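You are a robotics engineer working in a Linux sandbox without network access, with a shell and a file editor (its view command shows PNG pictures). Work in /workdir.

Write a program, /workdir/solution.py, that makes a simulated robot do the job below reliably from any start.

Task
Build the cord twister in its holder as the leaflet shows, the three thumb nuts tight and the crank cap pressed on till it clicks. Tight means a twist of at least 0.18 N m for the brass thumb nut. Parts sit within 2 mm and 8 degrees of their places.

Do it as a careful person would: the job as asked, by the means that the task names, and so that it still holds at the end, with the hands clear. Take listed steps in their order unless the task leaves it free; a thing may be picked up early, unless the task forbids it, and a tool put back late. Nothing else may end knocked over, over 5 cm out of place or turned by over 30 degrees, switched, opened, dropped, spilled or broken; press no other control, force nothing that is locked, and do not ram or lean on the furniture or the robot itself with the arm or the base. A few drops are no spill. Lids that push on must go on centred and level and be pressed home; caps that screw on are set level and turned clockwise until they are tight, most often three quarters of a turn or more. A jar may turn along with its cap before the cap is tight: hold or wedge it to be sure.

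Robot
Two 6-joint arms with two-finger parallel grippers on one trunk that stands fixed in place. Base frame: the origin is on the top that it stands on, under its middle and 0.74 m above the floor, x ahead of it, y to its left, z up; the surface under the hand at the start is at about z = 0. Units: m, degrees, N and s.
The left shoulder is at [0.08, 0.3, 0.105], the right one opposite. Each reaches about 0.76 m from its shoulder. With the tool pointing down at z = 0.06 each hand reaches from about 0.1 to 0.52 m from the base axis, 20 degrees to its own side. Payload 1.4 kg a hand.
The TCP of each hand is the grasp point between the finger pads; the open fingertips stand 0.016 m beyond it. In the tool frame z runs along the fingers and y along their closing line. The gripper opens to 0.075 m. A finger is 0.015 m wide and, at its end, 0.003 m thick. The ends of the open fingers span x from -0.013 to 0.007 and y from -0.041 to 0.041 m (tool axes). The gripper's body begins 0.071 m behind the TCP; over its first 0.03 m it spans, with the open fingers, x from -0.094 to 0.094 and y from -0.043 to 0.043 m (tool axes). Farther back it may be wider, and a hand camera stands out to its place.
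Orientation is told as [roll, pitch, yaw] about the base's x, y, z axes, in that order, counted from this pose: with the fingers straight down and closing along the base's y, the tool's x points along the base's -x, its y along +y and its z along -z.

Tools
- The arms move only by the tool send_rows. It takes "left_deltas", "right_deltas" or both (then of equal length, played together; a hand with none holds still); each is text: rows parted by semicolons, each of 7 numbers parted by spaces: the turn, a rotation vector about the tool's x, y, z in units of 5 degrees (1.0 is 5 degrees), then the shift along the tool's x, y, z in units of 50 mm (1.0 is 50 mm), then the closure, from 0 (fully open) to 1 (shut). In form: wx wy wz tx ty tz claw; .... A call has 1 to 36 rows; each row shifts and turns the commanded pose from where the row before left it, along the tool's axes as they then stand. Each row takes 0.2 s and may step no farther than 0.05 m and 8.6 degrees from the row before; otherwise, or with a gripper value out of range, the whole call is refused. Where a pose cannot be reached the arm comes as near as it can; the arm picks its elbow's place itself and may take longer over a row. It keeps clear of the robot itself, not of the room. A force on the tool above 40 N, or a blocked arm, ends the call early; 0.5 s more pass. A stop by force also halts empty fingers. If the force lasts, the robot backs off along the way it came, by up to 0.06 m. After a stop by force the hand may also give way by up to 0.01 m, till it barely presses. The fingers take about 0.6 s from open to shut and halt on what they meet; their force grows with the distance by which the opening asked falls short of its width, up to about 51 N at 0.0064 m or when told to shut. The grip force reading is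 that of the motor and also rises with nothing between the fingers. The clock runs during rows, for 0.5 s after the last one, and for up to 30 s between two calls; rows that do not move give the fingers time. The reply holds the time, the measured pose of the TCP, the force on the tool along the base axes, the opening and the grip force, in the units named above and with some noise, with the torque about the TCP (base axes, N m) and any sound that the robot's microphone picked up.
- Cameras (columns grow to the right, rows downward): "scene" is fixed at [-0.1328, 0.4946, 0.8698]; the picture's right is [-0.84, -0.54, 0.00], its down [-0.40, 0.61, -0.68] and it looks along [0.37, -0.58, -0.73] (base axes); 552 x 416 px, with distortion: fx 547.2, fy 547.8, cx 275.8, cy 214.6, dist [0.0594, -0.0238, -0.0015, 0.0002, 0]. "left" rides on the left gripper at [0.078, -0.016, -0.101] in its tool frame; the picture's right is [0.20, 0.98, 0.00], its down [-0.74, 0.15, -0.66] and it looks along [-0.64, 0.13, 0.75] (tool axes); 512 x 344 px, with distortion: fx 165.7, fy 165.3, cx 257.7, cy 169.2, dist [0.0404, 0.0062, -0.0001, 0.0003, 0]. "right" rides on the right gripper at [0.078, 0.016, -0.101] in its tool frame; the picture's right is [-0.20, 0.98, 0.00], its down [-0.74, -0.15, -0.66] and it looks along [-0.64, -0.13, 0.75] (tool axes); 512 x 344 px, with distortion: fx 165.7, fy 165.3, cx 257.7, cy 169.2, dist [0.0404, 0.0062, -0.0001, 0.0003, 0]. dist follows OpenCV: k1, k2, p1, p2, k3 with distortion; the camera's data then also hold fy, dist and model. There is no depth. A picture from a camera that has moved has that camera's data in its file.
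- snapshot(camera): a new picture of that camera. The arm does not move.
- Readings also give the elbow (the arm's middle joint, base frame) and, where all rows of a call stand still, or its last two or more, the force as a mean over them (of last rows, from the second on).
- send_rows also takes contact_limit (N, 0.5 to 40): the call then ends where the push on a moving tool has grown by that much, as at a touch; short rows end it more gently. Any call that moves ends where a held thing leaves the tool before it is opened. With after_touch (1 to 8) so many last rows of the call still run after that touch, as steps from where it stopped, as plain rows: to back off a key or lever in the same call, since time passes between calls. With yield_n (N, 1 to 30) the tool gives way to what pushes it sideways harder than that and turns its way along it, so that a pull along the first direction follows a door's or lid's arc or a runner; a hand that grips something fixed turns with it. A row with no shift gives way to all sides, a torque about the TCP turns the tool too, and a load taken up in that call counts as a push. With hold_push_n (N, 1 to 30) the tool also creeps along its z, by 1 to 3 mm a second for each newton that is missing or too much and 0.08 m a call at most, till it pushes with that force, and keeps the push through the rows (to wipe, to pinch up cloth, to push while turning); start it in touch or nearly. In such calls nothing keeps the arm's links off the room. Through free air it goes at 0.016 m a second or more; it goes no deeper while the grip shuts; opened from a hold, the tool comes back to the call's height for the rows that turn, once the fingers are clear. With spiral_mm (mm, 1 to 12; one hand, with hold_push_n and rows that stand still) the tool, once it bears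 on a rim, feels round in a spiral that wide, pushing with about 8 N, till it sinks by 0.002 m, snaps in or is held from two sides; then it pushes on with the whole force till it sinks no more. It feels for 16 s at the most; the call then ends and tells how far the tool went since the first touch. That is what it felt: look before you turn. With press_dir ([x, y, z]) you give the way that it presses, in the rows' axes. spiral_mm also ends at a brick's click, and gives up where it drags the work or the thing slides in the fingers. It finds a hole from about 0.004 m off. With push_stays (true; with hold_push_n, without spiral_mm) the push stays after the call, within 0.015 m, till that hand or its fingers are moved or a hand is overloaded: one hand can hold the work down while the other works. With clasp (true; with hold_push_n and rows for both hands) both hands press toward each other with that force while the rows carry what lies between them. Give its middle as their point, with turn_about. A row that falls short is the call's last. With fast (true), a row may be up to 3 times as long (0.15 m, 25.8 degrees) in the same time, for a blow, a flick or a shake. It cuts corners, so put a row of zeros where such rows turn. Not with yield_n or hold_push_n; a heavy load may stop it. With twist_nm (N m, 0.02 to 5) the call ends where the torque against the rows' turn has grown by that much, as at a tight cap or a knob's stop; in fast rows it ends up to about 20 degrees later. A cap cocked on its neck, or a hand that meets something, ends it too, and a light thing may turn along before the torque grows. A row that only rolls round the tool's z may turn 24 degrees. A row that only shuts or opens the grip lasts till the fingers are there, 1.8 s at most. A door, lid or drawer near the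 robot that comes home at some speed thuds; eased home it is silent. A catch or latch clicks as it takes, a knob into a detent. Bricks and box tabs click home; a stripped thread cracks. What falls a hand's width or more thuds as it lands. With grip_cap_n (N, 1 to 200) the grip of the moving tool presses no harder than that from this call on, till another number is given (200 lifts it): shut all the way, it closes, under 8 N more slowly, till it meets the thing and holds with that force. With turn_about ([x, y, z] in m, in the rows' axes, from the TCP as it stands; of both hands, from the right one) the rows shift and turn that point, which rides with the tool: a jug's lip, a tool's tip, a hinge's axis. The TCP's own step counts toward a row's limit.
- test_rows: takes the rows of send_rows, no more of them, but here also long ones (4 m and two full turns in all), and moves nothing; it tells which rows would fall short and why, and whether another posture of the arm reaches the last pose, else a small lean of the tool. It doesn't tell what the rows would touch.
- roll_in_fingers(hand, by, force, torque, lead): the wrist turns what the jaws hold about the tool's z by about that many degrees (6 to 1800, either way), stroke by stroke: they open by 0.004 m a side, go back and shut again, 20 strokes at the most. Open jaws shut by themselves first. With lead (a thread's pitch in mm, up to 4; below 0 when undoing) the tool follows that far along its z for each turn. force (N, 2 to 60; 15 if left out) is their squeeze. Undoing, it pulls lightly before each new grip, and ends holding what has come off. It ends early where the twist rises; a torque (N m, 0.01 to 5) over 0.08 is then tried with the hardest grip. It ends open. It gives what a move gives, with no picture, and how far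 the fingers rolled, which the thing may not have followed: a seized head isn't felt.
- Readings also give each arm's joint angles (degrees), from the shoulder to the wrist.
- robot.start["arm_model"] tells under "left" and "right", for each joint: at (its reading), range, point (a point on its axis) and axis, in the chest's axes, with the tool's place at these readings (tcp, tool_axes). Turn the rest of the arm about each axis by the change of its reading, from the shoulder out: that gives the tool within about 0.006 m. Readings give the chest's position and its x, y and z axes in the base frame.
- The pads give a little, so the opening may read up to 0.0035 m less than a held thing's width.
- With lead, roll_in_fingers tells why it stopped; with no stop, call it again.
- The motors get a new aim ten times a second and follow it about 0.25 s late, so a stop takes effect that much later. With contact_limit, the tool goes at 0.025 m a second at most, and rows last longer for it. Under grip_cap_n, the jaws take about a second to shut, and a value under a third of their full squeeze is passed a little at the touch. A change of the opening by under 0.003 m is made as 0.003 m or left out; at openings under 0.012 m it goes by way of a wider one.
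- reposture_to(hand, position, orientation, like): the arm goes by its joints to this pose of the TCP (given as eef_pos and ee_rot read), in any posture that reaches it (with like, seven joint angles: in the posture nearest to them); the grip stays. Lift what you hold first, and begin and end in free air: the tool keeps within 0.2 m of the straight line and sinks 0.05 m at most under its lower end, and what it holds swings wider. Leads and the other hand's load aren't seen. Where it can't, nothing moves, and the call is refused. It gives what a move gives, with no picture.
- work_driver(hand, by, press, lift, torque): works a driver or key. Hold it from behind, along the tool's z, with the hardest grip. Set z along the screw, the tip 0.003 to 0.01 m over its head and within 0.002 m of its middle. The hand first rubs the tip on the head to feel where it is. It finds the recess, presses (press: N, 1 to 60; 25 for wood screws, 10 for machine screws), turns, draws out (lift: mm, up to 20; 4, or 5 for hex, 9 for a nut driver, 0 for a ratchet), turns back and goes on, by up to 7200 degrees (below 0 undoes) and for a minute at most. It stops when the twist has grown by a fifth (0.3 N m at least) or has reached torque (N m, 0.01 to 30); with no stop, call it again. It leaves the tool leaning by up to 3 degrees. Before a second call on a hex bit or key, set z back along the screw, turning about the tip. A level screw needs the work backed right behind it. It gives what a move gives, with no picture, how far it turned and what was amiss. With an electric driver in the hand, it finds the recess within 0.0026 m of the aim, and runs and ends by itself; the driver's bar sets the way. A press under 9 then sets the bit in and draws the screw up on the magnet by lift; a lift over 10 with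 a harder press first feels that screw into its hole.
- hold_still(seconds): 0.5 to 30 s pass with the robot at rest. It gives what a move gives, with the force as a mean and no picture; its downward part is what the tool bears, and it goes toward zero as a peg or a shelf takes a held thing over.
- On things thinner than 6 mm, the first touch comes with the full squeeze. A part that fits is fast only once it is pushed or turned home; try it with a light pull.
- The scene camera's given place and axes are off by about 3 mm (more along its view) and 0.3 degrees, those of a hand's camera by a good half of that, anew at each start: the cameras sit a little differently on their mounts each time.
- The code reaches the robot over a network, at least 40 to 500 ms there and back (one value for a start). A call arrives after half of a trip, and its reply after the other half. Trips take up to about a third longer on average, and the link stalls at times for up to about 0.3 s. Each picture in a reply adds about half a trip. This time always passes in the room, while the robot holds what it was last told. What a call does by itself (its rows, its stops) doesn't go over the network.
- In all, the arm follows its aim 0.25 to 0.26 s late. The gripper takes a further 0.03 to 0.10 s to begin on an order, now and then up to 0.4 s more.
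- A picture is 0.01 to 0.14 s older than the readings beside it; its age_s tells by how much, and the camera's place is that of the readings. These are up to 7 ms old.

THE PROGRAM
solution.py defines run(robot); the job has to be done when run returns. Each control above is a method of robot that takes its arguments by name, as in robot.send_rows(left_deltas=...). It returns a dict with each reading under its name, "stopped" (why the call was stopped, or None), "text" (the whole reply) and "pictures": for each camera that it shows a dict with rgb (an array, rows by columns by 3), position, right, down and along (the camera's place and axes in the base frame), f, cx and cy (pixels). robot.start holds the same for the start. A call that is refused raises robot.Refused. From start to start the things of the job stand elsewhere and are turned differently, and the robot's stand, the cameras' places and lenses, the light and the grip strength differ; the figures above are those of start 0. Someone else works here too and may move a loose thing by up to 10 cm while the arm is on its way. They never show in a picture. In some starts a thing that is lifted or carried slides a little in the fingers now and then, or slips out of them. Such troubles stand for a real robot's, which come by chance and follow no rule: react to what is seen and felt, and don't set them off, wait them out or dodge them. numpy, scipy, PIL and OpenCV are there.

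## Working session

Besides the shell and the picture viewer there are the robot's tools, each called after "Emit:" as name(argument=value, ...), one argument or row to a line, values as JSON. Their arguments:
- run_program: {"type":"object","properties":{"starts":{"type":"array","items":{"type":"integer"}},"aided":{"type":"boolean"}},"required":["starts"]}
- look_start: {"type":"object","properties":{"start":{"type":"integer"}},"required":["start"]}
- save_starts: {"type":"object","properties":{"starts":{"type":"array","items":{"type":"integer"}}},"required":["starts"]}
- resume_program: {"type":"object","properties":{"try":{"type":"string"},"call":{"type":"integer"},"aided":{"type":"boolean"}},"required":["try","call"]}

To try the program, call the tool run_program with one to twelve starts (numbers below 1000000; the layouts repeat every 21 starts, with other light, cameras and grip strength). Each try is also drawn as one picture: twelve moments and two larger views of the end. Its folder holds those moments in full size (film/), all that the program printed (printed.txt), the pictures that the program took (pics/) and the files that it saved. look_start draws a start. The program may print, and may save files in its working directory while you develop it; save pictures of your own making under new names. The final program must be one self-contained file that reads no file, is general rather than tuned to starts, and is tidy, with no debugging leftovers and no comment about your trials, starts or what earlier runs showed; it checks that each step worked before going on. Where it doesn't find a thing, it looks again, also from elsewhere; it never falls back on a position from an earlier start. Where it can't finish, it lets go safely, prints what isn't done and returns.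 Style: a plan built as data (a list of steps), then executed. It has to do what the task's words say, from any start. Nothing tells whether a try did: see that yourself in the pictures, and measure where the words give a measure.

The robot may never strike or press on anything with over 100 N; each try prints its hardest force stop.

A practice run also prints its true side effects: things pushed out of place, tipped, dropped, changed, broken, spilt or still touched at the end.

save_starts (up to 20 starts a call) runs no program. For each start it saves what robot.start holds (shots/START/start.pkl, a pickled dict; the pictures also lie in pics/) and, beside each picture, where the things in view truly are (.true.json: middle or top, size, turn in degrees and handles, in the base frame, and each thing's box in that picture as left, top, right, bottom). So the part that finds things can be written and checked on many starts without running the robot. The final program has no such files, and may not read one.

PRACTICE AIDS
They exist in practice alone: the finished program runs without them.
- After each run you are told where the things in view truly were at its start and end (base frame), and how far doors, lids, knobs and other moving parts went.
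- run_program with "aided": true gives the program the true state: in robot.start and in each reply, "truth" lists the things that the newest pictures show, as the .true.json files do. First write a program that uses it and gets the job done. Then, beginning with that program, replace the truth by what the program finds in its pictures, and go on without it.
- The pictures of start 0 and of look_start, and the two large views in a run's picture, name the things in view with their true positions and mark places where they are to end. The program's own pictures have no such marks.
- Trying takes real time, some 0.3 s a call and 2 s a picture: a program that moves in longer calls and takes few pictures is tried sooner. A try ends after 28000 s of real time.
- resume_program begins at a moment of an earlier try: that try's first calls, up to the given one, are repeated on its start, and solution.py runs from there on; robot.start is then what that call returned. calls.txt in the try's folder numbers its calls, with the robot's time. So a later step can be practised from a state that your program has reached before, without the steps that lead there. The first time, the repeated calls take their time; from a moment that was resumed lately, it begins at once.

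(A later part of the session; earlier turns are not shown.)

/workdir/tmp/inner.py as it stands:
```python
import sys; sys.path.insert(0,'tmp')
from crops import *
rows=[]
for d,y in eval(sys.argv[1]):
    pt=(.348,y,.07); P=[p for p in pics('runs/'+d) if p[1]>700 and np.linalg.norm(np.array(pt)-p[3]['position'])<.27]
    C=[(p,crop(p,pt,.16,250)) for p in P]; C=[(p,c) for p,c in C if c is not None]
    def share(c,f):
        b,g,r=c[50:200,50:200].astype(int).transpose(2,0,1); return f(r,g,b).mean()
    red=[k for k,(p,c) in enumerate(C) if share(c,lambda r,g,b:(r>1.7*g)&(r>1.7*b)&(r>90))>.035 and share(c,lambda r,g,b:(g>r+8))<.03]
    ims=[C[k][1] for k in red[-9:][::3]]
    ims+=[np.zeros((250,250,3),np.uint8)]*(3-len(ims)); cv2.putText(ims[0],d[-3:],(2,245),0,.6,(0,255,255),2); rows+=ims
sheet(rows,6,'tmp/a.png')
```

View /workdir/tmp/a.png

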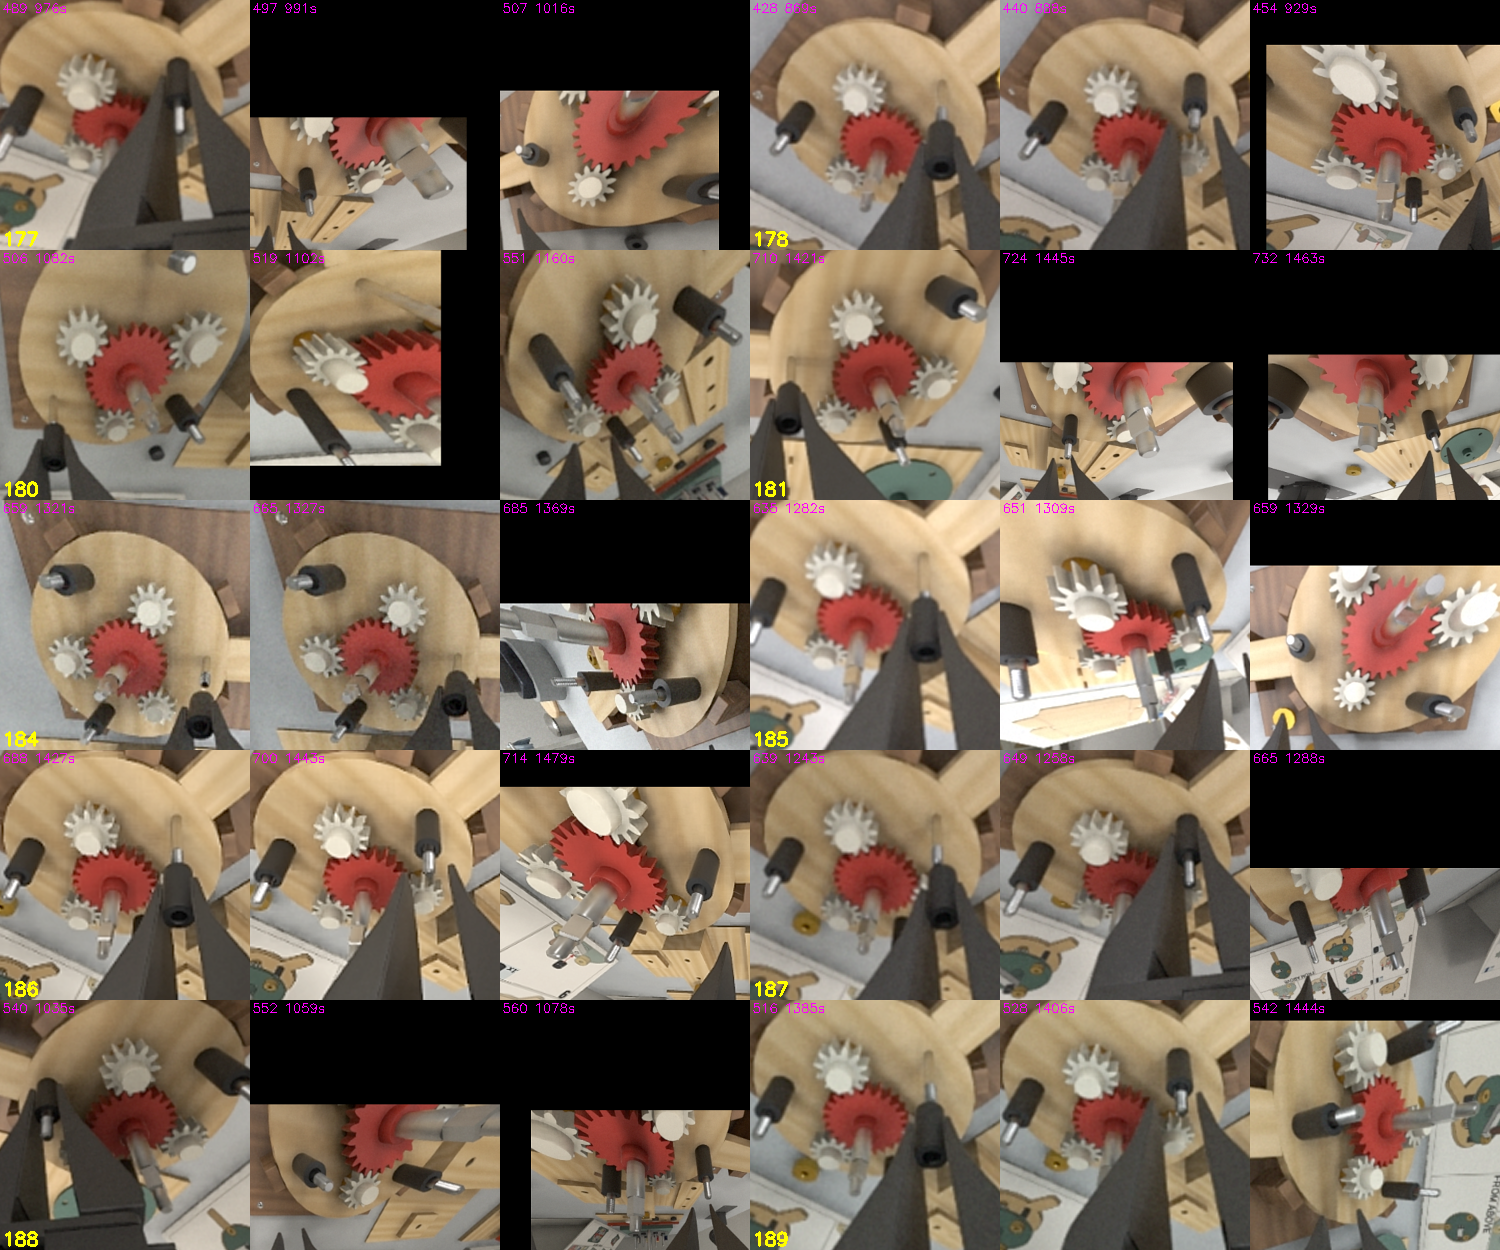

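Emit:
run_program(
  starts=[190,191,192,193,194,195,196,197,200,203,204,209],
  aided=false,
)

```text
start 190: the program ran to its end; ended at 2868 s after 1414 calls; force stops 0; side effects: none; picture: runs/053_start190/film.png
truly, at the start (base frame, m): brass bush middle [0.295, 0.183, 0.012], turned 59.0 degrees; pinion spindle middle [0.154, 0.205, 0.014], turned 129.0 degrees; spacer middle [0.489, -0.125, 0.014], turned 136.0 degrees; brass bush middle [0.495, 0.003, 0.008], turned -70.0 degrees; pinion spindle middle [0.173, -0.1, 0.01], turned -90.0 degrees; spacer middle [0.477, -0.048, 0.014], turned 47.0 degrees; brass bush middle [0.463, 0.214, 0.012], turned 148.0 degrees; pinion spindle middle [0.276, 0.251, 0.01], turned 125.0 degrees; spacer middle [0.463, -0.13, 0.007], turned -94.0 degrees; drive gear middle [0.198, 0.088, 0.034], turned -150.0 degrees; gear cover middle [0.35, -0.378, 0.014], turned -113.0 degrees; twister crank middle [0.21, -0.174, 0.02], turned 94.0 degrees; brass thumb nut middle [0.355, 0.025, 0.017], turned -4.0 degrees; brass thumb nut middle [0.154, -0.184, 0.007], turned -136.0 degrees; brass thumb nut middle [0.194, -0.002, 0.007], turned -16.0 degrees; crank cap middle [0.292, -0.262, 0.015], turned 105.0 degrees
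truly, at the end (base frame, m): pinion spindle middle [0.33, -0.024, 0.059], turned 165.0 degrees; brass bush middle [0.33, -0.024, 0.059], turned 72.0 degrees; pinion spindle middle [0.384, -0.056, 0.059], turned 101.0 degrees; spacer middle [0.374, -0.011, 0.073], turned -71.0 degrees; spacer middle [0.296, -0.055, 0.073], turned -47.0 degrees; drive gear middle [0.348, -0.056, 0.091], turned 91.0 degrees; gear cover middle [0.348, -0.056, 0.096], turned 29.0 degrees; twister crank middle [0.349, -0.08, 0.129], turned -89.0 degrees; brass thumb nut middle [0.374, -0.011, 0.099], turned 47.0 degrees; brass thumb nut middle [0.296, -0.055, 0.099], turned 154.0 degrees; brass thumb nut middle [0.373, -0.101, 0.099], turned 51.0 degrees; crank cap middle [0.348, -0.056, 0.129], turned -134.0 degrees; flat box lid flap middle [0.29, -0.464, 0.002], turned to 0.0 degrees (shut 90.0, open 0.0); flat box left lid wing middle [0.186, -0.549, 0.002], turned to 0.0 degrees (shut 90.0, open 0.0); black thumb nut middle [0.268, 0.326, 0.015], turned -90.0 degrees; flat box lid middle [0.29, -0.551, 0.002], turned to 0.0 degrees (shut 90.0, open 0.0)
truly, parts that move: flat box lid flap turns from 90 (shut) to 0 (open) degrees: 0 at the start, 0 to 0 on the way, 0 at the end; flat box left lid wing turns from 90 (shut) to 0 (open) degrees: 0 at the start, 0 to 0 on the way, 0 at the end; flat box lid turns from 90 (shut) to 0 (open) degrees: 0 at the start, 0 to 0 on the way, 0 at the end
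bush 1: a brass bush did not find its seat
pinion 3: a pinion spindle did not find its seat
pinion 3: a pinion spindle was not seen in its seat
cover: the fingers missed a gear cover
thumb nut 2 on its stud: a brass thumb nut was not seen in its seat
The cord twister is built.

start 191: the program ran to its end; ended at 1534 s after 787 calls; force stops 0; side effects: none; picture: runs/053_start191/film.png
truly, at the start (base frame, m): brass bush middle [0.32, 0.146, 0.012], turned -113.0 degrees; pinion spindle middle [0.448, 0.11, 0.018], turned 29.0 degrees; spacer middle [0.476, -0.025, 0.014], turned -23.0 degrees; brass bush middle [0.199, 0.054, 0.008], turned -68.0 degrees; pinion spindle middle [0.152, 0.237, 0.014], turned -67.0 degrees; spacer middle [0.313, -0.284, 0.022], turned 8.0 degrees; brass bush middle [0.099, 0.155, 0.008], turned 28.0 degrees; pinion spindle middle [0.187, 0.14, 0.01], turned -103.0 degrees; spacer middle [0.176, -0.072, 0.014], turned -165.0 degrees; drive gear middle [0.506, 0.25, 0.04], turned -95.0 degrees; gear cover middle [0.443, -0.25, 0.018], turned -90.0 degrees; twister crank middle [0.504, -0.114, 0.02], turned 99.0 degrees; brass thumb nut middle [0.121, -0.048, 0.007], turned -10.0 degrees; brass thumb nut middle [0.172, -0.198, 0.007], turned -43.0 degrees; brass thumb nut middle [0.307, -0.161, 0.009], turned 93.0 degrees; crank cap middle [0.329, -0.235, 0.015], turned 168.0 degrees
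truly, at the end (base frame, m): drive gear middle [0.348, -0.056, 0.091], turned -91.0 degrees; gear cover middle [0.348, -0.056, 0.096], turned -91.0 degrees; twister crank middle [0.347, -0.081, 0.129], turned -90.0 degrees; brass thumb nut middle [0.296, -0.055, 0.099], turned 175.0 degrees; brass thumb nut middle [0.374, -0.101, 0.099], turned -58.0 degrees; brass thumb nut middle [0.375, -0.011, 0.099], turned -86.0 degrees; crank cap middle [0.348, -0.057, 0.13], turned -71.0 degrees; flat box lid flap middle [0.29, -0.464, 0.002], turned to 0.0 degrees (shut 90.0, open 0.0); flat box left lid wing middle [0.186, -0.549, 0.002], turned to 0.0 degrees (shut 90.0, open 0.0); flat box lid middle [0.29, -0.551, 0.002], turned to 0.0 degrees (shut 90.0, open 0.0); black thumb nut middle [0.268, 0.326, 0.015], turned -90.0 degrees; die bridge middle [0.368, 0.382, 0.022], turned 0.0 degrees; black thumb nut middle [0.338, 0.326, 0.015], turned -90.0 degrees; bridge board middle [0.368, 0.355, 0.009], turned -90.0 degrees; flat box right lid wing middle [0.394, -0.549, 0.002], turned to 0.0 degrees (shut 90.0, open 0.0); flat box left back ear middle [0.176, -0.644, 0.002], turned to 0.0 degrees (shut 90.0, open 0.0)
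truly, parts that move: flat box lid flap turns from 90 (shut) to 0 (open) degrees: 0 at the start, 0 to 0 on the way, 0 at the end; flat box left lid wing turns from 90 (shut) to 0 (open) degrees: 0 at the start, 0 to 0 on the way, 0 at the end; flat box lid turns from 90 (shut) to 0 (open) degrees: 0 at the start, 0 to 0 on the way, 0 at the end; flat box right lid wing turns from 90 (shut) to 0 (open) degrees: 0 at the start, 0 to 0 on the way, 0 at the end; flat box left back ear turns from 90 (shut) to 0 (open) degrees: 0 at the start, 0 to 0 on the way, 0 at the end
The cord twister is built.

start 192: the program ran to its end; ended at 1828 s after 986 calls; force stops 0; side effects: none; picture: runs/053_start192/film.png
truly, at the start (base frame, m): brass bush middle [0.126, -0.086, 0.008], turned 40.0 degrees; pinion spindle middle [0.487, -0.18, 0.014], turned -87.0 degrees; spacer middle [0.455, -0.265, 0.007], turned -87.0 degrees; brass bush middle [0.421, -0.059, 0.012], turned -96.0 degrees; pinion spindle middle [0.174, 0.07, 0.01], turned -147.0 degrees; spacer middle [0.196, -0.142, 0.014], turned 57.0 degrees; brass bush middle [0.203, -0.225, 0.008], turned -111.0 degrees; pinion spindle middle [0.162, -0.404, 0.01], turned 83.0 degrees; spacer middle [0.233, -0.397, 0.022], turned -64.0 degrees; drive gear middle [0.389, 0.051, 0.04], turned 117.0 degrees; gear cover middle [0.416, -0.557, 0.015], turned -1.0 degrees; twister crank middle [0.16, -0.278, 0.02], turned -79.0 degrees; brass thumb nut middle [0.49, -0.314, 0.007], turned 107.0 degrees; brass thumb nut middle [0.499, -0.239, 0.007], turned 7.0 degrees; brass thumb nut middle [0.221, -0.469, 0.011], turned 41.0 degrees; crank cap middle [0.083, -0.519, 0.007], turned 163.0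 degrees
truly, at the end (base frame, m): drive gear middle [0.348, -0.256, 0.091], turned 180.0 degrees; gear cover middle [0.348, -0.256, 0.096], turned 149.0 degrees; twister crank middle [0.347, -0.281, 0.129], turned -90.0 degrees; brass thumb nut middle [0.374, -0.211, 0.099], turned -112.0 degrees; brass thumb nut middle [0.373, -0.301, 0.099], turned -19.0 degrees; brass thumb nut middle [0.296, -0.255, 0.099], turned -173.0 degrees; crank cap middle [0.348, -0.257, 0.129], turned -149.0 degrees; navy bobbin middle [0.268, 0.583, 0.036], turned -90.0 degrees; scarlet bobbin middle [0.333, 0.583, 0.036], turned -90.0 degrees; ivory bobbin middle [0.268, 0.647, 0.036], turned -90.0 degrees; cover board middle [0.371, -0.45, 0.01], turned -90.0 degrees; lemon bobbin middle [0.398, 0.583, 0.036], turned -90.0 degrees; bobbin board middle [0.365, 0.615, 0.011], turned -90.0 degrees; twister paddle middle [0.317, -0.255, 0.078], turned -91.0 degrees; flat box lid flap middle [0.29, -0.664, 0.002], turned to 0.0 degrees (shut 90.0, open 0.0); ivory bobbin middle [0.463, 0.583, 0.036], turned -90.0 degrees
truly, parts that move: flat box lid flap turns from 90 (shut) to 0 (open) degrees: 0 at the start, 0 to 0 on the way, 0 at the end
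thumb nut 1 on its stud: a brass thumb nut was not seen where it had been
The cord twister is built.

start 193: the program ran to its end; ended at 1974 s after 984 calls; force stops 0; side effects: none; picture: runs/053_start193/film.png
truly, at the start (base frame, m): brass bush middle [0.318, 0.118, 0.012], turned -167.0 degrees; pinion spindle middle [0.114, 0.06, 0.014], turned 167.0 degrees; spacer middle [0.19, -0.116, 0.014], turned 150.0 degrees; brass bush middle [0.421, 0.042, 0.012], turned 100.0 degrees; pinion spindle middle [0.185, 0.144, 0.01], turned -58.0 degrees; brass bush middle [0.405, 0.174, 0.008], turned -23.0 degrees; pinion spindle middle [0.12, -0.089, 0.01], turned 94.0 degrees; spacer middle [0.33, -0.449, 0.007], turned 180.0 degrees; drive gear middle [0.47, -0.033, 0.044], turned 150.0 degrees; gear cover middle [0.443, -0.35, 0.018], turned -90.0 degrees; twister crank middle [0.198, -0.205, 0.026], turned -161.0 degrees; brass thumb nut middle [0.448, -0.104, 0.009], turned 105.0 degrees; brass thumb nut middle [0.314, -0.109, 0.017], turned -89.0 degrees; crank cap middle [0.492, -0.122, 0.007], turned -48.0 degrees; die bridge middle [0.368, 0.282, 0.022], turned 0.0 degrees; braiding die middle [0.424, 0.226, 0.02], turned -90.0 degrees
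truly, at the end (base frame, m): pinion spindle middle [0.329, -0.188, 0.059], turned -159.0 degrees; spacer middle [0.374, -0.111, 0.073], turned 17.0 degrees; pinion spindle middle [0.329, -0.124, 0.059], turned 78.0 degrees; pinion spindle middle [0.384, -0.156, 0.059], turned 109.0 degrees; spacer middle [0.295, -0.155, 0.073], turned 59.0 degrees; gear cover middle [0.347, -0.156, 0.096], turned -91.0 degrees; twister crank middle [0.347, -0.18, 0.129], turned -91.0 degrees; brass thumb nut middle [0.296, -0.155, 0.099], turned -93.0 degrees; brass thumb nut middle [0.373, -0.201, 0.099], turned -176.0 degrees; brass thumb nut middle [0.374, -0.111, 0.099], turned 31.0 degrees; crank cap middle [0.347, -0.156, 0.13], turned -26.0 degrees; flat box lid flap middle [0.29, -0.564, 0.002], turned to 0.0 degrees (shut 90.0, open 0.0); flat box left lid wing middle [0.186, -0.649, 0.002], turned to 0.0 degrees (shut 90.0, open 0.0); flat box lid middle [0.29, -0.651, 0.002], turned to 0.0 degrees (shut 90.0, open 0.0); cover board middle [0.371, -0.35, 0.01], turned -90.0 degrees; die bridge middle [0.368, 0.282, 0.022], turned 0.0 degrees
truly, parts that move: flat box lid flap turns from 90 (shut) to 0 (open) degrees: 0 at the start, 0 to 0 on the way, 0 at the end; flat box left lid wing turns from 90 (shut) to 0 (open) degrees: 0 at the start, 0 to 0 on the way, 0 at the end; flat box right lid wing turns from 90 (shut) to 0 (open) degrees: 0 at the start, 0 to 0 on the way, 0 at the end; flat box lid turns from 90 (shut) to 0 (open) degrees: 0 at the start, 0 to 0 on the way, 0 at the end
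crank: no clear way for the right arm
The cord twister is built.

start 194: the program ran to its end; ended at 2010 s after 1013 calls; force stops 0; side effects: none; picture: runs/053_start194/film.png
truly, at the start (base frame, m): brass bush middle [0.136, 0.114, 0.008], turned -114.0 degrees; pinion spindle middle [0.467, 0.247, 0.014], turned 178.0 degrees; spacer middle [0.153, -0.314, 0.014], turned -176.0 degrees; brass bush middle [0.495, -0.033, 0.008], turned 91.0 degrees; pinion spindle middle [0.434, 0.103, 0.018], turned -94.0 degrees; spacer middle [0.405, 0.024, 0.024], turned 46.0 degrees; brass bush middle [0.082, 0.012, 0.008], turned 56.0 degrees; pinion spindle middle [0.128, -0.044, 0.01], turned -73.0 degrees; spacer middle [0.298, -0.18, 0.022], turned -21.0 degrees; drive gear middle [0.486, 0.045, 0.04], turned -13.0 degrees; gear cover middle [0.443, -0.25, 0.018], turned -90.0 degrees; twister crank middle [0.183, -0.258, 0.02], turned -130.0 degrees; brass thumb nut middle [0.399, -0.147, 0.012], turned 9.0 degrees; brass thumb nut middle [0.08, -0.123, 0.007], turned -158.0 degrees; brass thumb nut middle [0.178, -0.136, 0.007], turned -157.0 degrees; braiding die middle [0.424, 0.326, 0.02], turned -90.0 degrees
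truly, at the end (base frame, m): spacer middle [0.374, -0.011, 0.073], turned 41.0 degrees; gear cover middle [0.348, -0.056, 0.096], turned -91.0 degrees; twister crank middle [0.347, -0.081, 0.129], turned -91.0 degrees; brass thumb nut middle [0.374, -0.011, 0.099], turned -54.0 degrees; brass thumb nut middle [0.296, -0.055, 0.099], turned -98.0 degrees; brass thumb nut middle [0.373, -0.101, 0.099], turned 148.0 degrees; crank cap middle [0.348, -0.057, 0.13], turned 39.0 degrees; flat box lid flap middle [0.29, -0.464, 0.002], turned to 0.0 degrees (shut 90.0, open 0.0); flat box left lid wing middle [0.186, -0.549, 0.002], turned to 0.0 degrees (shut 90.0, open 0.0); die bridge middle [0.368, 0.382, 0.022], turned 0.0 degrees; flat box lid middle [0.29, -0.551, 0.002], turned to 0.0 degrees (shut 90.0, open 0.0); black thumb nut middle [0.338, 0.326, 0.015], turned -90.0 degrees; bridge board middle [0.368, 0.355, 0.009], turned -90.0 degrees; flat box left back ear middle [0.176, -0.644, 0.002], turned to 0.0 degrees (shut 90.0, open 0.0); flat box back wall middle [0.29, -0.643, 0.002], turned to -0.0 degrees (shut 90.0, open 0.0); flat box right lid wing middle [0.394, -0.549, 0.002], turned to 0.0 degrees (shut 90.0, open 0.0)
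truly, parts that move: flat box lid flap turns from 90 (shut) to 0 (open) degrees: 0 at the start, 0 to 0 on the way, 0 at the end; flat box lid turns from 90 (shut) to 0 (open) degrees: 0 at the start, 0 to 0 on the way, 0 at the end; flat box left lid wing turns from 90 (shut) to 0 (open) degrees: 0 at the start, 0 to 0 on the way, 0 at the end; flat box left back ear turns from 90 (shut) to 0 (open) degrees: 0 at the start, 0 to 0 on the way, 0 at the end; flat box right back ear turns from 90 (shut) to 0 (open) degrees: 0 at the start, 0 to 0 on the way, 0 at the end; flat box right lid wing turns from 90 (shut) to 0 (open) degrees: 0 at the start, 0 to 0 on the way, 0 at the end; flat box back wall turns from 90 (shut) to 0 (open) degrees: -0 at the start, -0 to -0 on the way, -0 at the end
clear the holder: a brass thumb nut was not seen where it had been
The cord twister is built.

start 195: the program ran to its end; ended at 1838 s after 988 calls; force stops 0; side effects: none; picture: runs/053_start195/film.png
truly, at the start (base frame, m): brass bush middle [0.139, 0.1, 0.008], turned 160.0 degrees; pinion spindle middle [0.153, 0.192, 0.014], turned 23.0 degrees; spacer middle [0.181, -0.041, 0.014], turned -111.0 degrees; brass bush middle [0.286, 0.038, 0.009], turned -123.0 degrees; pinion spindle middle [0.455, 0.07, 0.018], turned 97.0 degrees; brass bush middle [0.34, 0.04, 0.008], turned 19.0 degrees; pinion spindle middle [0.491, -0.099, 0.01], turned -28.0 degrees; spacer middle [0.115, -0.111, 0.014], turned -114.0 degrees; drive gear middle [0.316, 0.113, 0.038], turned 173.0 degrees; gear cover middle [0.443, -0.25, 0.018], turned -90.0 degrees; twister crank middle [0.286, -0.388, 0.02], turned 81.0 degrees; brass thumb nut middle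 [0.481, -0.02, 0.007], turned 18.0 degrees; brass thumb nut middle [0.151, 0.005, 0.007], turned 48.0 degrees; brass thumb nut middle [0.172, -0.146, 0.007], turned 15.0 degrees; braiding die middle [0.424, 0.326, 0.02], turned -90.0 degrees; black thumb nut middle [0.338, 0.326, 0.015], turned -90.0 degrees
truly, at the end (base frame, m): gear cover middle [0.348, -0.055, 0.096], turned -90.0 degrees; twister crank middle [0.347, -0.08, 0.129], turned -91.0 degrees; brass thumb nut middle [0.373, -0.101, 0.099], turned -22.0 degrees; brass thumb nut middle [0.374, -0.011, 0.099], turned 143.0 degrees; brass thumb nut middle [0.296, -0.055, 0.099], turned -143.0 degrees; crank cap middle [0.348, -0.056, 0.13], turned 87.0 degrees; flat box lid flap middle [0.29, -0.464, 0.002], turned to 0.0 degrees (shut 90.0, open 0.0); flat box left lid wing middle [0.186, -0.549, 0.002], turned to 0.0 degrees (shut 90.0, open 0.0); flat box lid middle [0.29, -0.551, 0.002], turned to 0.0 degrees (shut 90.0, open 0.0); die bridge middle [0.368, 0.382, 0.022], turned 0.0 degrees; black thumb nut middle [0.338, 0.326, 0.015], turned -90.0 degrees; flat box right lid wing middle [0.394, -0.549, 0.002], turned to 0.0 degrees (shut 90.0, open 0.0); flat box left back ear middle [0.176, -0.644, 0.002], turned to 0.0 degrees (shut 90.0, open 0.0); flat box back wall middle [0.29, -0.643, 0.002], turned to -0.0 degrees (shut 90.0, open 0.0); bridge board middle [0.368, 0.355, 0.009], turned -90.0 degrees; braiding die middle [0.424, 0.326, 0.02], turned -90.0 degrees
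truly, parts that move: flat box lid flap turns from 90 (shut) to 0 (open) degrees: 0 at the start, 0 to 0 on the way, 0 at the end; flat box lid turns from 90 (shut) to 0 (open) degrees: 0 at the start, 0 to 0 on the way, 0 at the end; flat box left lid wing turns from 90 (shut) to 0 (open) degrees: 0 at the start, 0 to 0 on the way, 0 at the end; flat box left back ear turns from 90 (shut) to 0 (open) degrees: 0 at the start, 0 to 0 on the way, 0 at the end; flat box right back ear turns from 90 (shut) to 0 (open) degrees: 0 at the start, 0 to 0 on the way, 0 at the end; flat box right lid wing turns from 90 (shut) to 0 (open) degrees: 0 at the start, 0 to 0 on the way, 0 at the end; flat box back wall turns from 90 (shut) to 0 (open) degrees: -0 at the start, -0 to -0 on the way, -0 at the end
The cord twister is built.

start 196: the program ran to its end; ended at 1640 s after 889 calls; force stops 0; side effects: none; picture: runs/053_start196/film.png
truly, at the start (base frame, m): brass bush middle [0.184, 0.181, 0.008], turned -85.0 degrees; pinion spindle middle [0.169, 0.066, 0.014], turned -20.0 degrees; spacer middle [0.253, 0.044, 0.007], turned 179.0 degrees; brass bush middle [0.202, -0.083, 0.008], turned -108.0 degrees; pinion spindle middle [0.433, 0.295, 0.014], turned 90.0 degrees; spacer middle [0.456, -0.116, 0.007], turned -93.0 degrees; brass bush middle [0.151, -0.021, 0.008], turned -75.0 degrees; pinion spindle middle [0.122, -0.085, 0.01], turned 161.0 degrees; spacer middle [0.199, -0.037, 0.014], turned 77.0 degrees; drive gear middle [0.278, 0.251, 0.04], turned 132.0 degrees; gear cover middle [0.443, -0.25, 0.018], turned -90.0 degrees; twister crank middle [0.278, -0.316, 0.028], turned -129.0 degrees; brass thumb nut middle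 [0.401, -0.364, 0.007], turned -180.0 degrees; brass thumb nut middle [0.125, -0.217, 0.007], turned 25.0 degrees; brass thumb nut middle [0.204, -0.316, 0.007], turned -167.0 degrees; crank cap middle [0.197, -0.178, 0.007], turned -36.0 degrees
truly, at the end (base frame, m): brass bush middle [0.385, -0.056, 0.059], turned -119.0 degrees; pinion spindle middle [0.33, -0.024, 0.059], turned 53.0 degrees; spacer middle [0.296, -0.055, 0.073], turned 89.0 degrees; brass bush middle [0.33, -0.087, 0.059], turned 120.0 degrees; pinion spindle middle [0.33, -0.087, 0.059], turned -160.0 degrees; spacer middle [0.375, -0.011, 0.073], turned -103.0 degrees; brass bush middle [0.33, -0.024, 0.059], turned -120.0 degrees; pinion spindle middle [0.385, -0.055, 0.059], turned 84.0 degrees; spacer middle [0.374, -0.101, 0.073], turned -140.0 degrees; drive gear middle [0.348, -0.056, 0.091], turned -2.0 degrees; gear cover middle [0.348, -0.056, 0.096], turned -91.0 degrees; twister crank middle [0.348, -0.081, 0.129], turned -92.0 degrees; brass thumb nut middle [0.375, -0.011, 0.099], turned -46.0 degrees; brass thumb nut middle [0.296, -0.055, 0.099], turned 143.0 degrees; brass thumb nut middle [0.374, -0.101, 0.099], turned -127.0 degrees; crank cap middle [0.348, -0.057, 0.13], turned 117.0 degrees
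The cord twister is built.

start 197: the program ran to its end; ended at 1857 s after 910 calls; force stops 0; side effects: none; picture: runs/053_start197/film.png
truly, at the start (base frame, m): brass bush middle [0.407, 0.252, 0.008], turned 14.0 degrees; pinion spindle middle [0.155, 0.151, 0.014], turned 149.0 degrees; spacer middle [0.331, -0.15, 0.014], turned -72.0 degrees; brass bush middle [0.189, 0.089, 0.008], turned 177.0 degrees; pinion spindle middle [0.331, 0.163, 0.035], turned -175.0 degrees; spacer middle [0.476, -0.061, 0.014], turned -27.0 degrees; pinion spindle middle [0.492, 0.273, 0.014], turned -100.0 degrees; spacer middle [0.337, -0.208, 0.022], turned -92.0 degrees; drive gear middle [0.341, 0.255, 0.04], turned -82.0 degrees; gear cover middle [0.443, -0.25, 0.018], turned -90.0 degrees; twister crank middle [0.302, -0.356, 0.02], turned -6.0 degrees; brass thumb nut middle [0.158, 0.011, 0.007], turned -156.0 degrees; brass thumb nut middle [0.172, -0.173, 0.007], turned 77.0 degrees; brass thumb nut middle [0.446, -0.003, 0.011], turned 22.0 degrees; crank cap middle [0.323, -0.008, 0.017], turned 65.0 degrees; braiding die middle [0.424, 0.326, 0.02], turned -90.0 degrees
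truly, at the end (base frame, m): brass bush middle [0.384, -0.056, 0.059], turned -100.0 degrees; brass bush middle [0.33, -0.024, 0.059], turned 65.0 degrees; pinion spindle middle [0.384, -0.055, 0.059], turned 78.0 degrees; spacer middle [0.374, -0.011, 0.073], turned -139.0 degrees; pinion spindle middle [0.329, -0.024, 0.059], turned -74.0 degrees; spacer middle [0.295, -0.055, 0.073], turned -27.0 degrees; drive gear middle [0.347, -0.056, 0.091], turned 91.0 degrees; gear cover middle [0.347, -0.056, 0.096], turned 29.0 degrees; twister crank middle [0.347, -0.081, 0.129], turned -89.0 degrees; brass thumb nut middle [0.374, -0.011, 0.099], turned -128.0 degrees; brass thumb nut middle [0.373, -0.101, 0.099], turned 172.0 degrees; brass thumb nut middle [0.296, -0.055, 0.099], turned -55.0 degrees; crank cap middle [0.347, -0.057, 0.13], turned 29.0 degrees; flat box lid flap middle [0.29, -0.464, 0.002], turned to 0.0 degrees (shut 90.0, open 0.0); flat box left lid wing middle [0.186, -0.549, 0.002], turned to 0.0 degrees (shut 90.0, open 0.0); flat box lid middle [0.29, -0.551, 0.002], turned to 0.0 degrees (shut 90.0, open 0.0)
truly, parts that move: flat box lid flap turns from 90 (shut) to 0 (open) degrees: 0 at the start, 0 to 0 on the way, 0 at the end; flat box left lid wing turns from 90 (shut) to 0 (open) degrees: 0 at the start, 0 to 0 on the way, 0 at the end; flat box lid turns from 90 (shut) to 0 (open) degrees: 0 at the start, 0 to 0 on the way, 0 at the end
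The cord twister is built.

start 200: the program ran to its end; ended at 2208 s after 1020 calls; force stops 0; side effects: none; picture: runs/053_start200/film.png
truly, at the start (base frame, m): brass bush middle [0.187, 0.089, 0.008], turned -117.0 degrees; pinion spindle middle [0.129, 0.168, 0.014], turned -124.0 degrees; brass bush middle [0.177, -0.217, 0.008], turned 89.0 degrees; pinion spindle middle [0.511, 0.098, 0.012], turned -48.0 degrees; spacer middle [0.158, 0.043, 0.014], turned -34.0 degrees; brass bush middle [0.21, 0.003, 0.008], turned 90.0 degrees; pinion spindle middle [0.497, -0.1, 0.01], turned -70.0 degrees; spacer middle [0.232, -0.135, 0.024], turned 69.0 degrees; drive gear middle [0.559, 0.238, 0.04], turned 88.0 degrees; gear cover middle [0.443, -0.25, 0.018], turned -90.0 degrees; twister crank middle [0.337, -0.219, 0.028], turned 93.0 degrees; brass thumb nut middle [0.331, -0.009, 0.017], turned 89.0 degrees; brass thumb nut middle [0.128, -0.088, 0.007], turned 28.0 degrees; brass thumb nut middle [0.158, -0.288, 0.007], turned -62.0 degrees; crank cap middle [0.302, -0.368, 0.007], turned -116.0 degrees; braiding die middle [0.424, 0.326, 0.02], turned -90.0 degrees
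truly, at the end (base frame, m): brass bush middle [0.33, -0.024, 0.059], turned 64.0 degrees; pinion spindle middle [0.385, -0.055, 0.059], turned -98.0 degrees; spacer middle [0.296, -0.055, 0.073], turned 91.0 degrees; pinion spindle middle [0.331, -0.087, 0.059], turned -71.0 degrees; spacer middle [0.374, -0.1, 0.073], turned -70.0 degrees; brass bush middle [0.331, -0.087, 0.059], turned 64.0 degrees; pinion spindle middle [0.33, -0.024, 0.059], turned -69.0 degrees; spacer middle [0.375, -0.01, 0.073], turned -41.0 degrees; drive gear middle [0.349, -0.056, 0.091], turned 88.0 degrees; gear cover middle [0.349, -0.055, 0.096], turned -90.0 degrees; twister crank middle [0.348, -0.08, 0.129], turned -92.0 degrees; brass thumb nut middle [0.374, -0.1, 0.099], turned -135.0 degrees; brass thumb nut middle [0.297, -0.055, 0.099], turned -127.0 degrees; brass thumb nut middle [0.375, -0.01, 0.099], turned 97.0 degrees; crank cap middle [0.349, -0.056, 0.13], turned 64.0 degrees; black thumb nut middle [0.268, 0.326, 0.015], turned -90.0 degrees
truly, parts that move: flat box lid flap turns from 90 (shut) to 0 (open) degrees: 0 at the start, 0 to 0 on the way, 0 at the end; flat box lid turns from 90 (shut) to 0 (open) degrees: 0 at the start, 0 to 0 on the way, 0 at the end; flat box left lid wing turns from 90 (shut) to 0 (open) degrees: 0 at the start, 0 to 0 on the way, 0 at the end
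bush 3: a brass bush was not seen where it had been
The cord twister is built.

start 203: the program ran to its end; ended at 1864 s after 1033 calls; force stops 0; side effects: none; picture: runs/053_start203/film.png
truly, at the start (base frame, m): brass bush middle [0.216, 0.278, 0.008], turned 81.0 degrees; pinion spindle middle [0.217, 0.132, 0.016], turned -124.0 degrees; spacer middle [0.325, -0.256, 0.022], turned -144.0 degrees; brass bush middle [0.53, 0.207, 0.008], turned 161.0 degrees; pinion spindle middle [0.112, -0.1, 0.014], turned 96.0 degrees; spacer middle [0.499, -0.055, 0.014], turned -20.0 degrees; brass bush middle [0.16, 0.071, 0.008], turned 148.0 degrees; pinion spindle middle [0.323, 0.241, 0.014], turned -20.0 degrees; spacer middle [0.455, -0.072, 0.014], turned 82.0 degrees; drive gear middle [0.424, 0.172, 0.044], turned -95.0 degrees; gear cover middle [0.399, -0.35, 0.016], turned 95.0 degrees; twister crank middle [0.214, 0.001, 0.028], turned -121.0 degrees; brass thumb nut middle [0.213, -0.163, 0.007], turned 25.0 degrees; brass thumb nut middle [0.133, -0.17, 0.007], turned -18.0 degrees; brass thumb nut middle [0.481, -0.134, 0.007], turned 22.0 degrees; crank cap middle [0.5, -0.012, 0.007], turned 128.0 degrees
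truly, at the end (base frame, m): drive gear middle [0.348, -0.056, 0.091], turned 92.0 degrees; gear cover middle [0.347, -0.056, 0.096], turned -91.0 degrees; twister crank middle [0.348, -0.081, 0.129], turned -88.0 degrees; brass thumb nut middle [0.296, -0.055, 0.099], turned -81.0 degrees; brass thumb nut middle [0.373, -0.101, 0.099], turned -68.0 degrees; brass thumb nut middle [0.374, -0.011, 0.099], turned -136.0 degrees; crank cap middle [0.347, -0.057, 0.13], turned 152.0 degrees; flat box lid flap middle [0.29, -0.464, 0.002], turned to 0.0 degrees (shut 90.0, open 0.0); flat box left lid wing middle [0.186, -0.549, 0.002], turned to 0.0 degrees (shut 90.0, open 0.0); flat box lid middle [0.29, -0.551, 0.002], turned to 0.0 degrees (shut 90.0, open 0.0); black thumb nut middle [0.268, 0.326, 0.015], turned -90.0 degrees; die bridge middle [0.368, 0.382, 0.022], turned 0.0 degrees; black thumb nut middle [0.338, 0.326, 0.015], turned -90.0 degrees; bridge board middle [0.368, 0.355, 0.009], turned -90.0 degrees; flat box left back ear middle [0.176, -0.644, 0.002], turned to 0.0 degrees (shut 90.0, open 0.0); flat box back wall middle [0.29, -0.643, 0.002], turned to -0.0 degrees (shut 90.0, open 0.0)
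truly, parts that move: flat box lid flap turns from 90 (shut) to 0 (open) degrees: 0 at the start, 0 to 0 on the way, 0 at the end; flat box left lid wing turns from 90 (shut) to 0 (open) degrees: 0 at the start, 0 to 0 on the way, 0 at the end; flat box lid turns from 90 (shut) to 0 (open) degrees: 0 at the start, 0 to 0 on the way, 0 at the end; flat box left back ear turns from 90 (shut) to 0 (open) degrees: 0 at the start, 0 to 0 on the way, 0 at the end; flat box back wall turns from 90 (shut) to 0 (open) degrees: -0 at the start, -0 to -0 on the way, -0 at the end
thumb nut 3 on its stud: a brass thumb nut did not find its seat
The cord twister is built.

start 204: the program ran to its end; ended at 2891 s after 1340 calls; force stops 0; side effects: none; picture: runs/053_start204/film.png
truly, at the start (base frame, m): brass bush middle [0.141, -0.123, 0.008], turned -92.0 degrees; pinion spindle middle [0.121, 0.02, 0.014], turned 88.0 degrees; spacer middle [0.44, -0.261, 0.014], turned 150.0 degrees; brass bush middle [0.484, -0.157, 0.008], turned 106.0 degrees; pinion spindle middle [0.477, -0.024, 0.018], turned -31.0 degrees; spacer middle [0.145, -0.322, 0.014], turned 60.0 degrees; brass bush middle [0.289, 0.142, 0.008], turned 30.0 degrees; pinion spindle middle [0.109, -0.179, 0.01], turned 121.0 degrees; spacer middle [0.247, -0.349, 0.022], turned -137.0 degrees; drive gear middle [0.413, -0.045, 0.04], turned -99.0 degrees; gear cover middle [0.438, -0.445, 0.016], turned -7.0 degrees; twister crank middle [0.27, -0.471, 0.02], turned 149.0 degrees; brass thumb nut middle [0.497, -0.235, 0.007], turned -111.0 degrees; brass thumb nut middle [0.321, -0.168, 0.017], turned 24.0 degrees; crank cap middle [0.182, -0.164, 0.007], turned 106.0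 degrees; die bridge middle [0.368, 0.282, 0.022], turned 0.0 degrees
truly, at the end (base frame, m): brass bush middle [0.329, -0.187, 0.059], turned 139.0 degrees; pinion spindle middle [0.329, -0.123, 0.059], turned 74.0 degrees; pinion spindle middle [0.329, -0.187, 0.059], turned -166.0 degrees; brass bush middle [0.33, -0.124, 0.059], turned -161.0 degrees; spacer middle [0.373, -0.201, 0.073], turned -116.0 degrees; gear cover middle [0.348, -0.155, 0.096], turned 29.0 degrees; twister crank middle [0.348, -0.18, 0.129], turned -88.0 degrees; brass thumb nut middle [0.374, -0.111, 0.099], turned -163.0 degrees; crank cap middle [0.348, -0.156, 0.129], turned -12.0 degrees; flat box lid flap middle [0.29, -0.564, 0.002], turned to 0.0 degrees (shut 90.0, open 0.0); cover board middle [0.37, -0.35, 0.01], turned -90.0 degrees; flat box left lid wing middle [0.186, -0.649, 0.002], turned to 0.0 degrees (shut 90.0, open 0.0); flat box lid middle [0.29, -0.651, 0.002], turned to 0.0 degrees (shut 90.0, open 0.0); die bridge middle [0.368, 0.282, 0.022], turned 0.0 degrees; black thumb nut middle [0.268, 0.226, 0.015], turned -90.0 degrees; flat box right lid wing middle [0.394, -0.649, 0.002], turned to 0.0 degrees (shut 90.0, open 0.0)
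truly, parts that move: flat box lid flap turns from 90 (shut) to 0 (open) degrees: 0 at the start, 0 to 0 on the way, 0 at the end; flat box left lid wing turns from 90 (shut) to 0 (open) degrees: 0 at the start, 0 to 0 on the way, 0 at the end; flat box right lid wing turns from 90 (shut) to 0 (open) degrees: 0 at the start, 0 to 0 on the way, 0 at the end; flat box lid turns from 90 (shut) to 0 (open) degrees: 0 at the start, 0 to 0 on the way, 0 at the end
pinion 1: a pinion spindle stuck 25 mm over its seat
pinion 2: a pinion spindle stuck 27 mm over its seat
pinion 3: a pinion spindle did not find its seat
The cord twister is built.

start 209: the program ran to its end; ended at 2161 s after 1007 calls; force stops 0; side effects: none; picture: runs/053_start209/film.png
truly, at the start (base frame, m): brass bush middle [0.075, 0.112, 0.008], turned -98.0 degrees; pinion spindle middle [0.333, 0.103, 0.035], turned -51.0 degrees; brass bush middle [0.501, -0.076, 0.008], turned 129.0 degrees; pinion spindle middle [0.184, 0.165, 0.014], turned 174.0 degrees; spacer middle [0.146, -0.078, 0.014], turned 68.0 degrees; brass bush middle [0.29, 0.254, 0.008], turned 62.0 degrees; pinion spindle middle [0.487, 0.079, 0.018], turned -91.0 degrees; spacer middle [0.323, -0.362, 0.014], turned -11.0 degrees; drive gear middle [0.442, 0.212, 0.044], turned -60.0 degrees; gear cover middle [0.426, -0.227, 0.018], turned -91.0 degrees; twister crank middle [0.141, -0.004, 0.02], turned 128.0 degrees; brass thumb nut middle [0.329, 0.014, 0.017], turned -170.0 degrees; brass thumb nut middle [0.246, -0.151, 0.015], turned 76.0 degrees; crank cap middle [0.063, -0.159, 0.007], turned 173.0 degrees; braiding die middle [0.424, 0.326, 0.02], turned -90.0 degrees; black thumb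 nut middle [0.338, 0.326, 0.015], turned -90.0 degrees
truly, at the end (base frame, m): spacer middle [0.296, -0.056, 0.073], turned -132.0 degrees; gear cover middle [0.348, -0.056, 0.096], turned -91.0 degrees; twister crank middle [0.348, -0.081, 0.129], turned -91.0 degrees; brass thumb nut middle [0.374, -0.011, 0.099], turned 164.0 degrees; brass thumb nut middle [0.373, -0.101, 0.099], turned -39.0 degrees; brass thumb nut middle [0.296, -0.055, 0.099], turned 155.0 degrees; crank cap middle [0.348, -0.056, 0.13], turned -91.0 degrees; flat box lid flap middle [0.29, -0.464, 0.002], turned to 0.0 degrees (shut 90.0, open 0.0); flat box left lid wing middle [0.186, -0.549, 0.002], turned to 0.0 degrees (shut 90.0, open 0.0); flat box lid middle [0.29, -0.551, 0.002], turned to 0.0 degrees (shut 90.0, open 0.0); black thumb nut middle [0.268, 0.326, 0.015], turned -90.0 degrees; die bridge middle [0.368, 0.382, 0.022], turned 0.0 degrees; flat box right lid wing middle [0.394, -0.549, 0.002], turned to 0.0 degrees (shut 90.0, open 0.0); flat box left back ear middle [0.176, -0.644, 0.002], turned to 0.0 degrees (shut 90.0, open 0.0); flat box back wall middle [0.29, -0.643, 0.002], turned to -0.0 degrees (shut 90.0, open 0.0); black thumb nut middle [0.338, 0.326, 0.015], turned -90.0 degrees
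truly, parts that move: flat box lid flap turns from 90 (shut) to 0 (open) degrees: 0 at the start, 0 to 0 on the way, 0 at the end; flat box lid turns from 90 (shut) to 0 (open) degrees: 0 at the start, 0 to 0 on the way, 0 at the end; flat box left lid wing turns from 90 (shut) to 0 (open) degrees: 0 at the start, 0 to 0 on the way, 0 at the end; flat box left back ear turns from 90 (shut) to 0 (open) degrees: 0 at the start, 0 to 0 on the way, 0 at the end; flat box right back ear turns from 90 (shut) to 0 (open) degrees: 0 at the start, 0 to 0 on the way, 0 at the end; flat box right lid wing turns from 90 (shut) to 0 (open) degrees: 0 at the start, 0 to 0 on the way, 0 at the end; flat box back wall turns from 90 (shut) to 0 (open) degrees: -0 at the start, -0 to -0 on the way, -0 at the end
The cord twister is built.
```

```bash
cd /workdir && cmp solution.py tmp/solution_c15b.py && echo same && ls runs/053_start204 && ls runs | tail -15
```

```text
same
calls.txt
film
film.png
pics
printed.txt
solution.py
052_start187
052_start188
052_start189
053_start190
053_start191
053_start192
053_start193
053_start194
053_start195
053_start196
053_start197
053_start200
053_start203
053_start204
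053_start209
```

View /workdir/runs/053_start204/film.png

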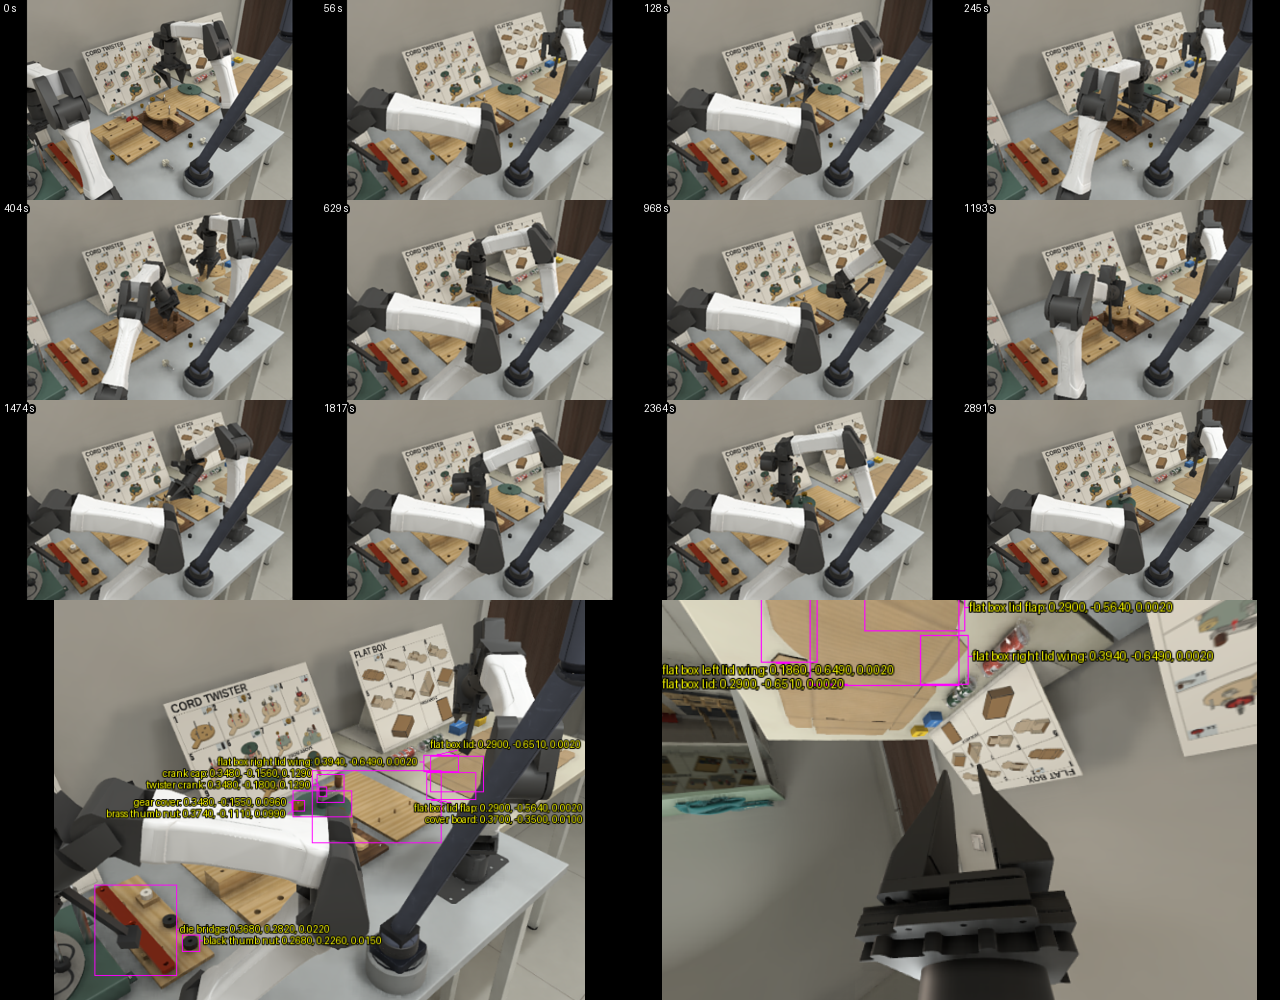

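```bash
cd /workdir && python3 tmp/crops.py runs/053_start204 "(0.348,-0.155,0.1)" 0.16 "(2500,2900)" 0.3 250 12 tmp/a204.png; tail -40 runs/053_start204/printed.txt; python3 tmp/inner.py "[('053_start%d'%n,y) for n,y in ((190,-0.056),(191,-0.056),(192,-0.256),(193,-0.156),(194,-0.056),(195,-0.056),(196,-0.056),(197,-0.056),(200,-0.056),(203,-0.056),(204,-0.156),(209,-0.056))]"; ls -la tmp/a.png tmp/a204.png
```

```text
19
pinion 1: a pinion spindle stuck 25 mm over its seat
pinion 2: a pinion spindle stuck 27 mm over its seat
pinion 3: a pinion spindle did not find its seat
The cord twister is built.
-rw-r--r-- 1 agent agent 2987682 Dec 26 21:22 tmp/a.png
-rw-r--r-- 1 agent agent 1019577 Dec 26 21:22 tmp/a204.png
```

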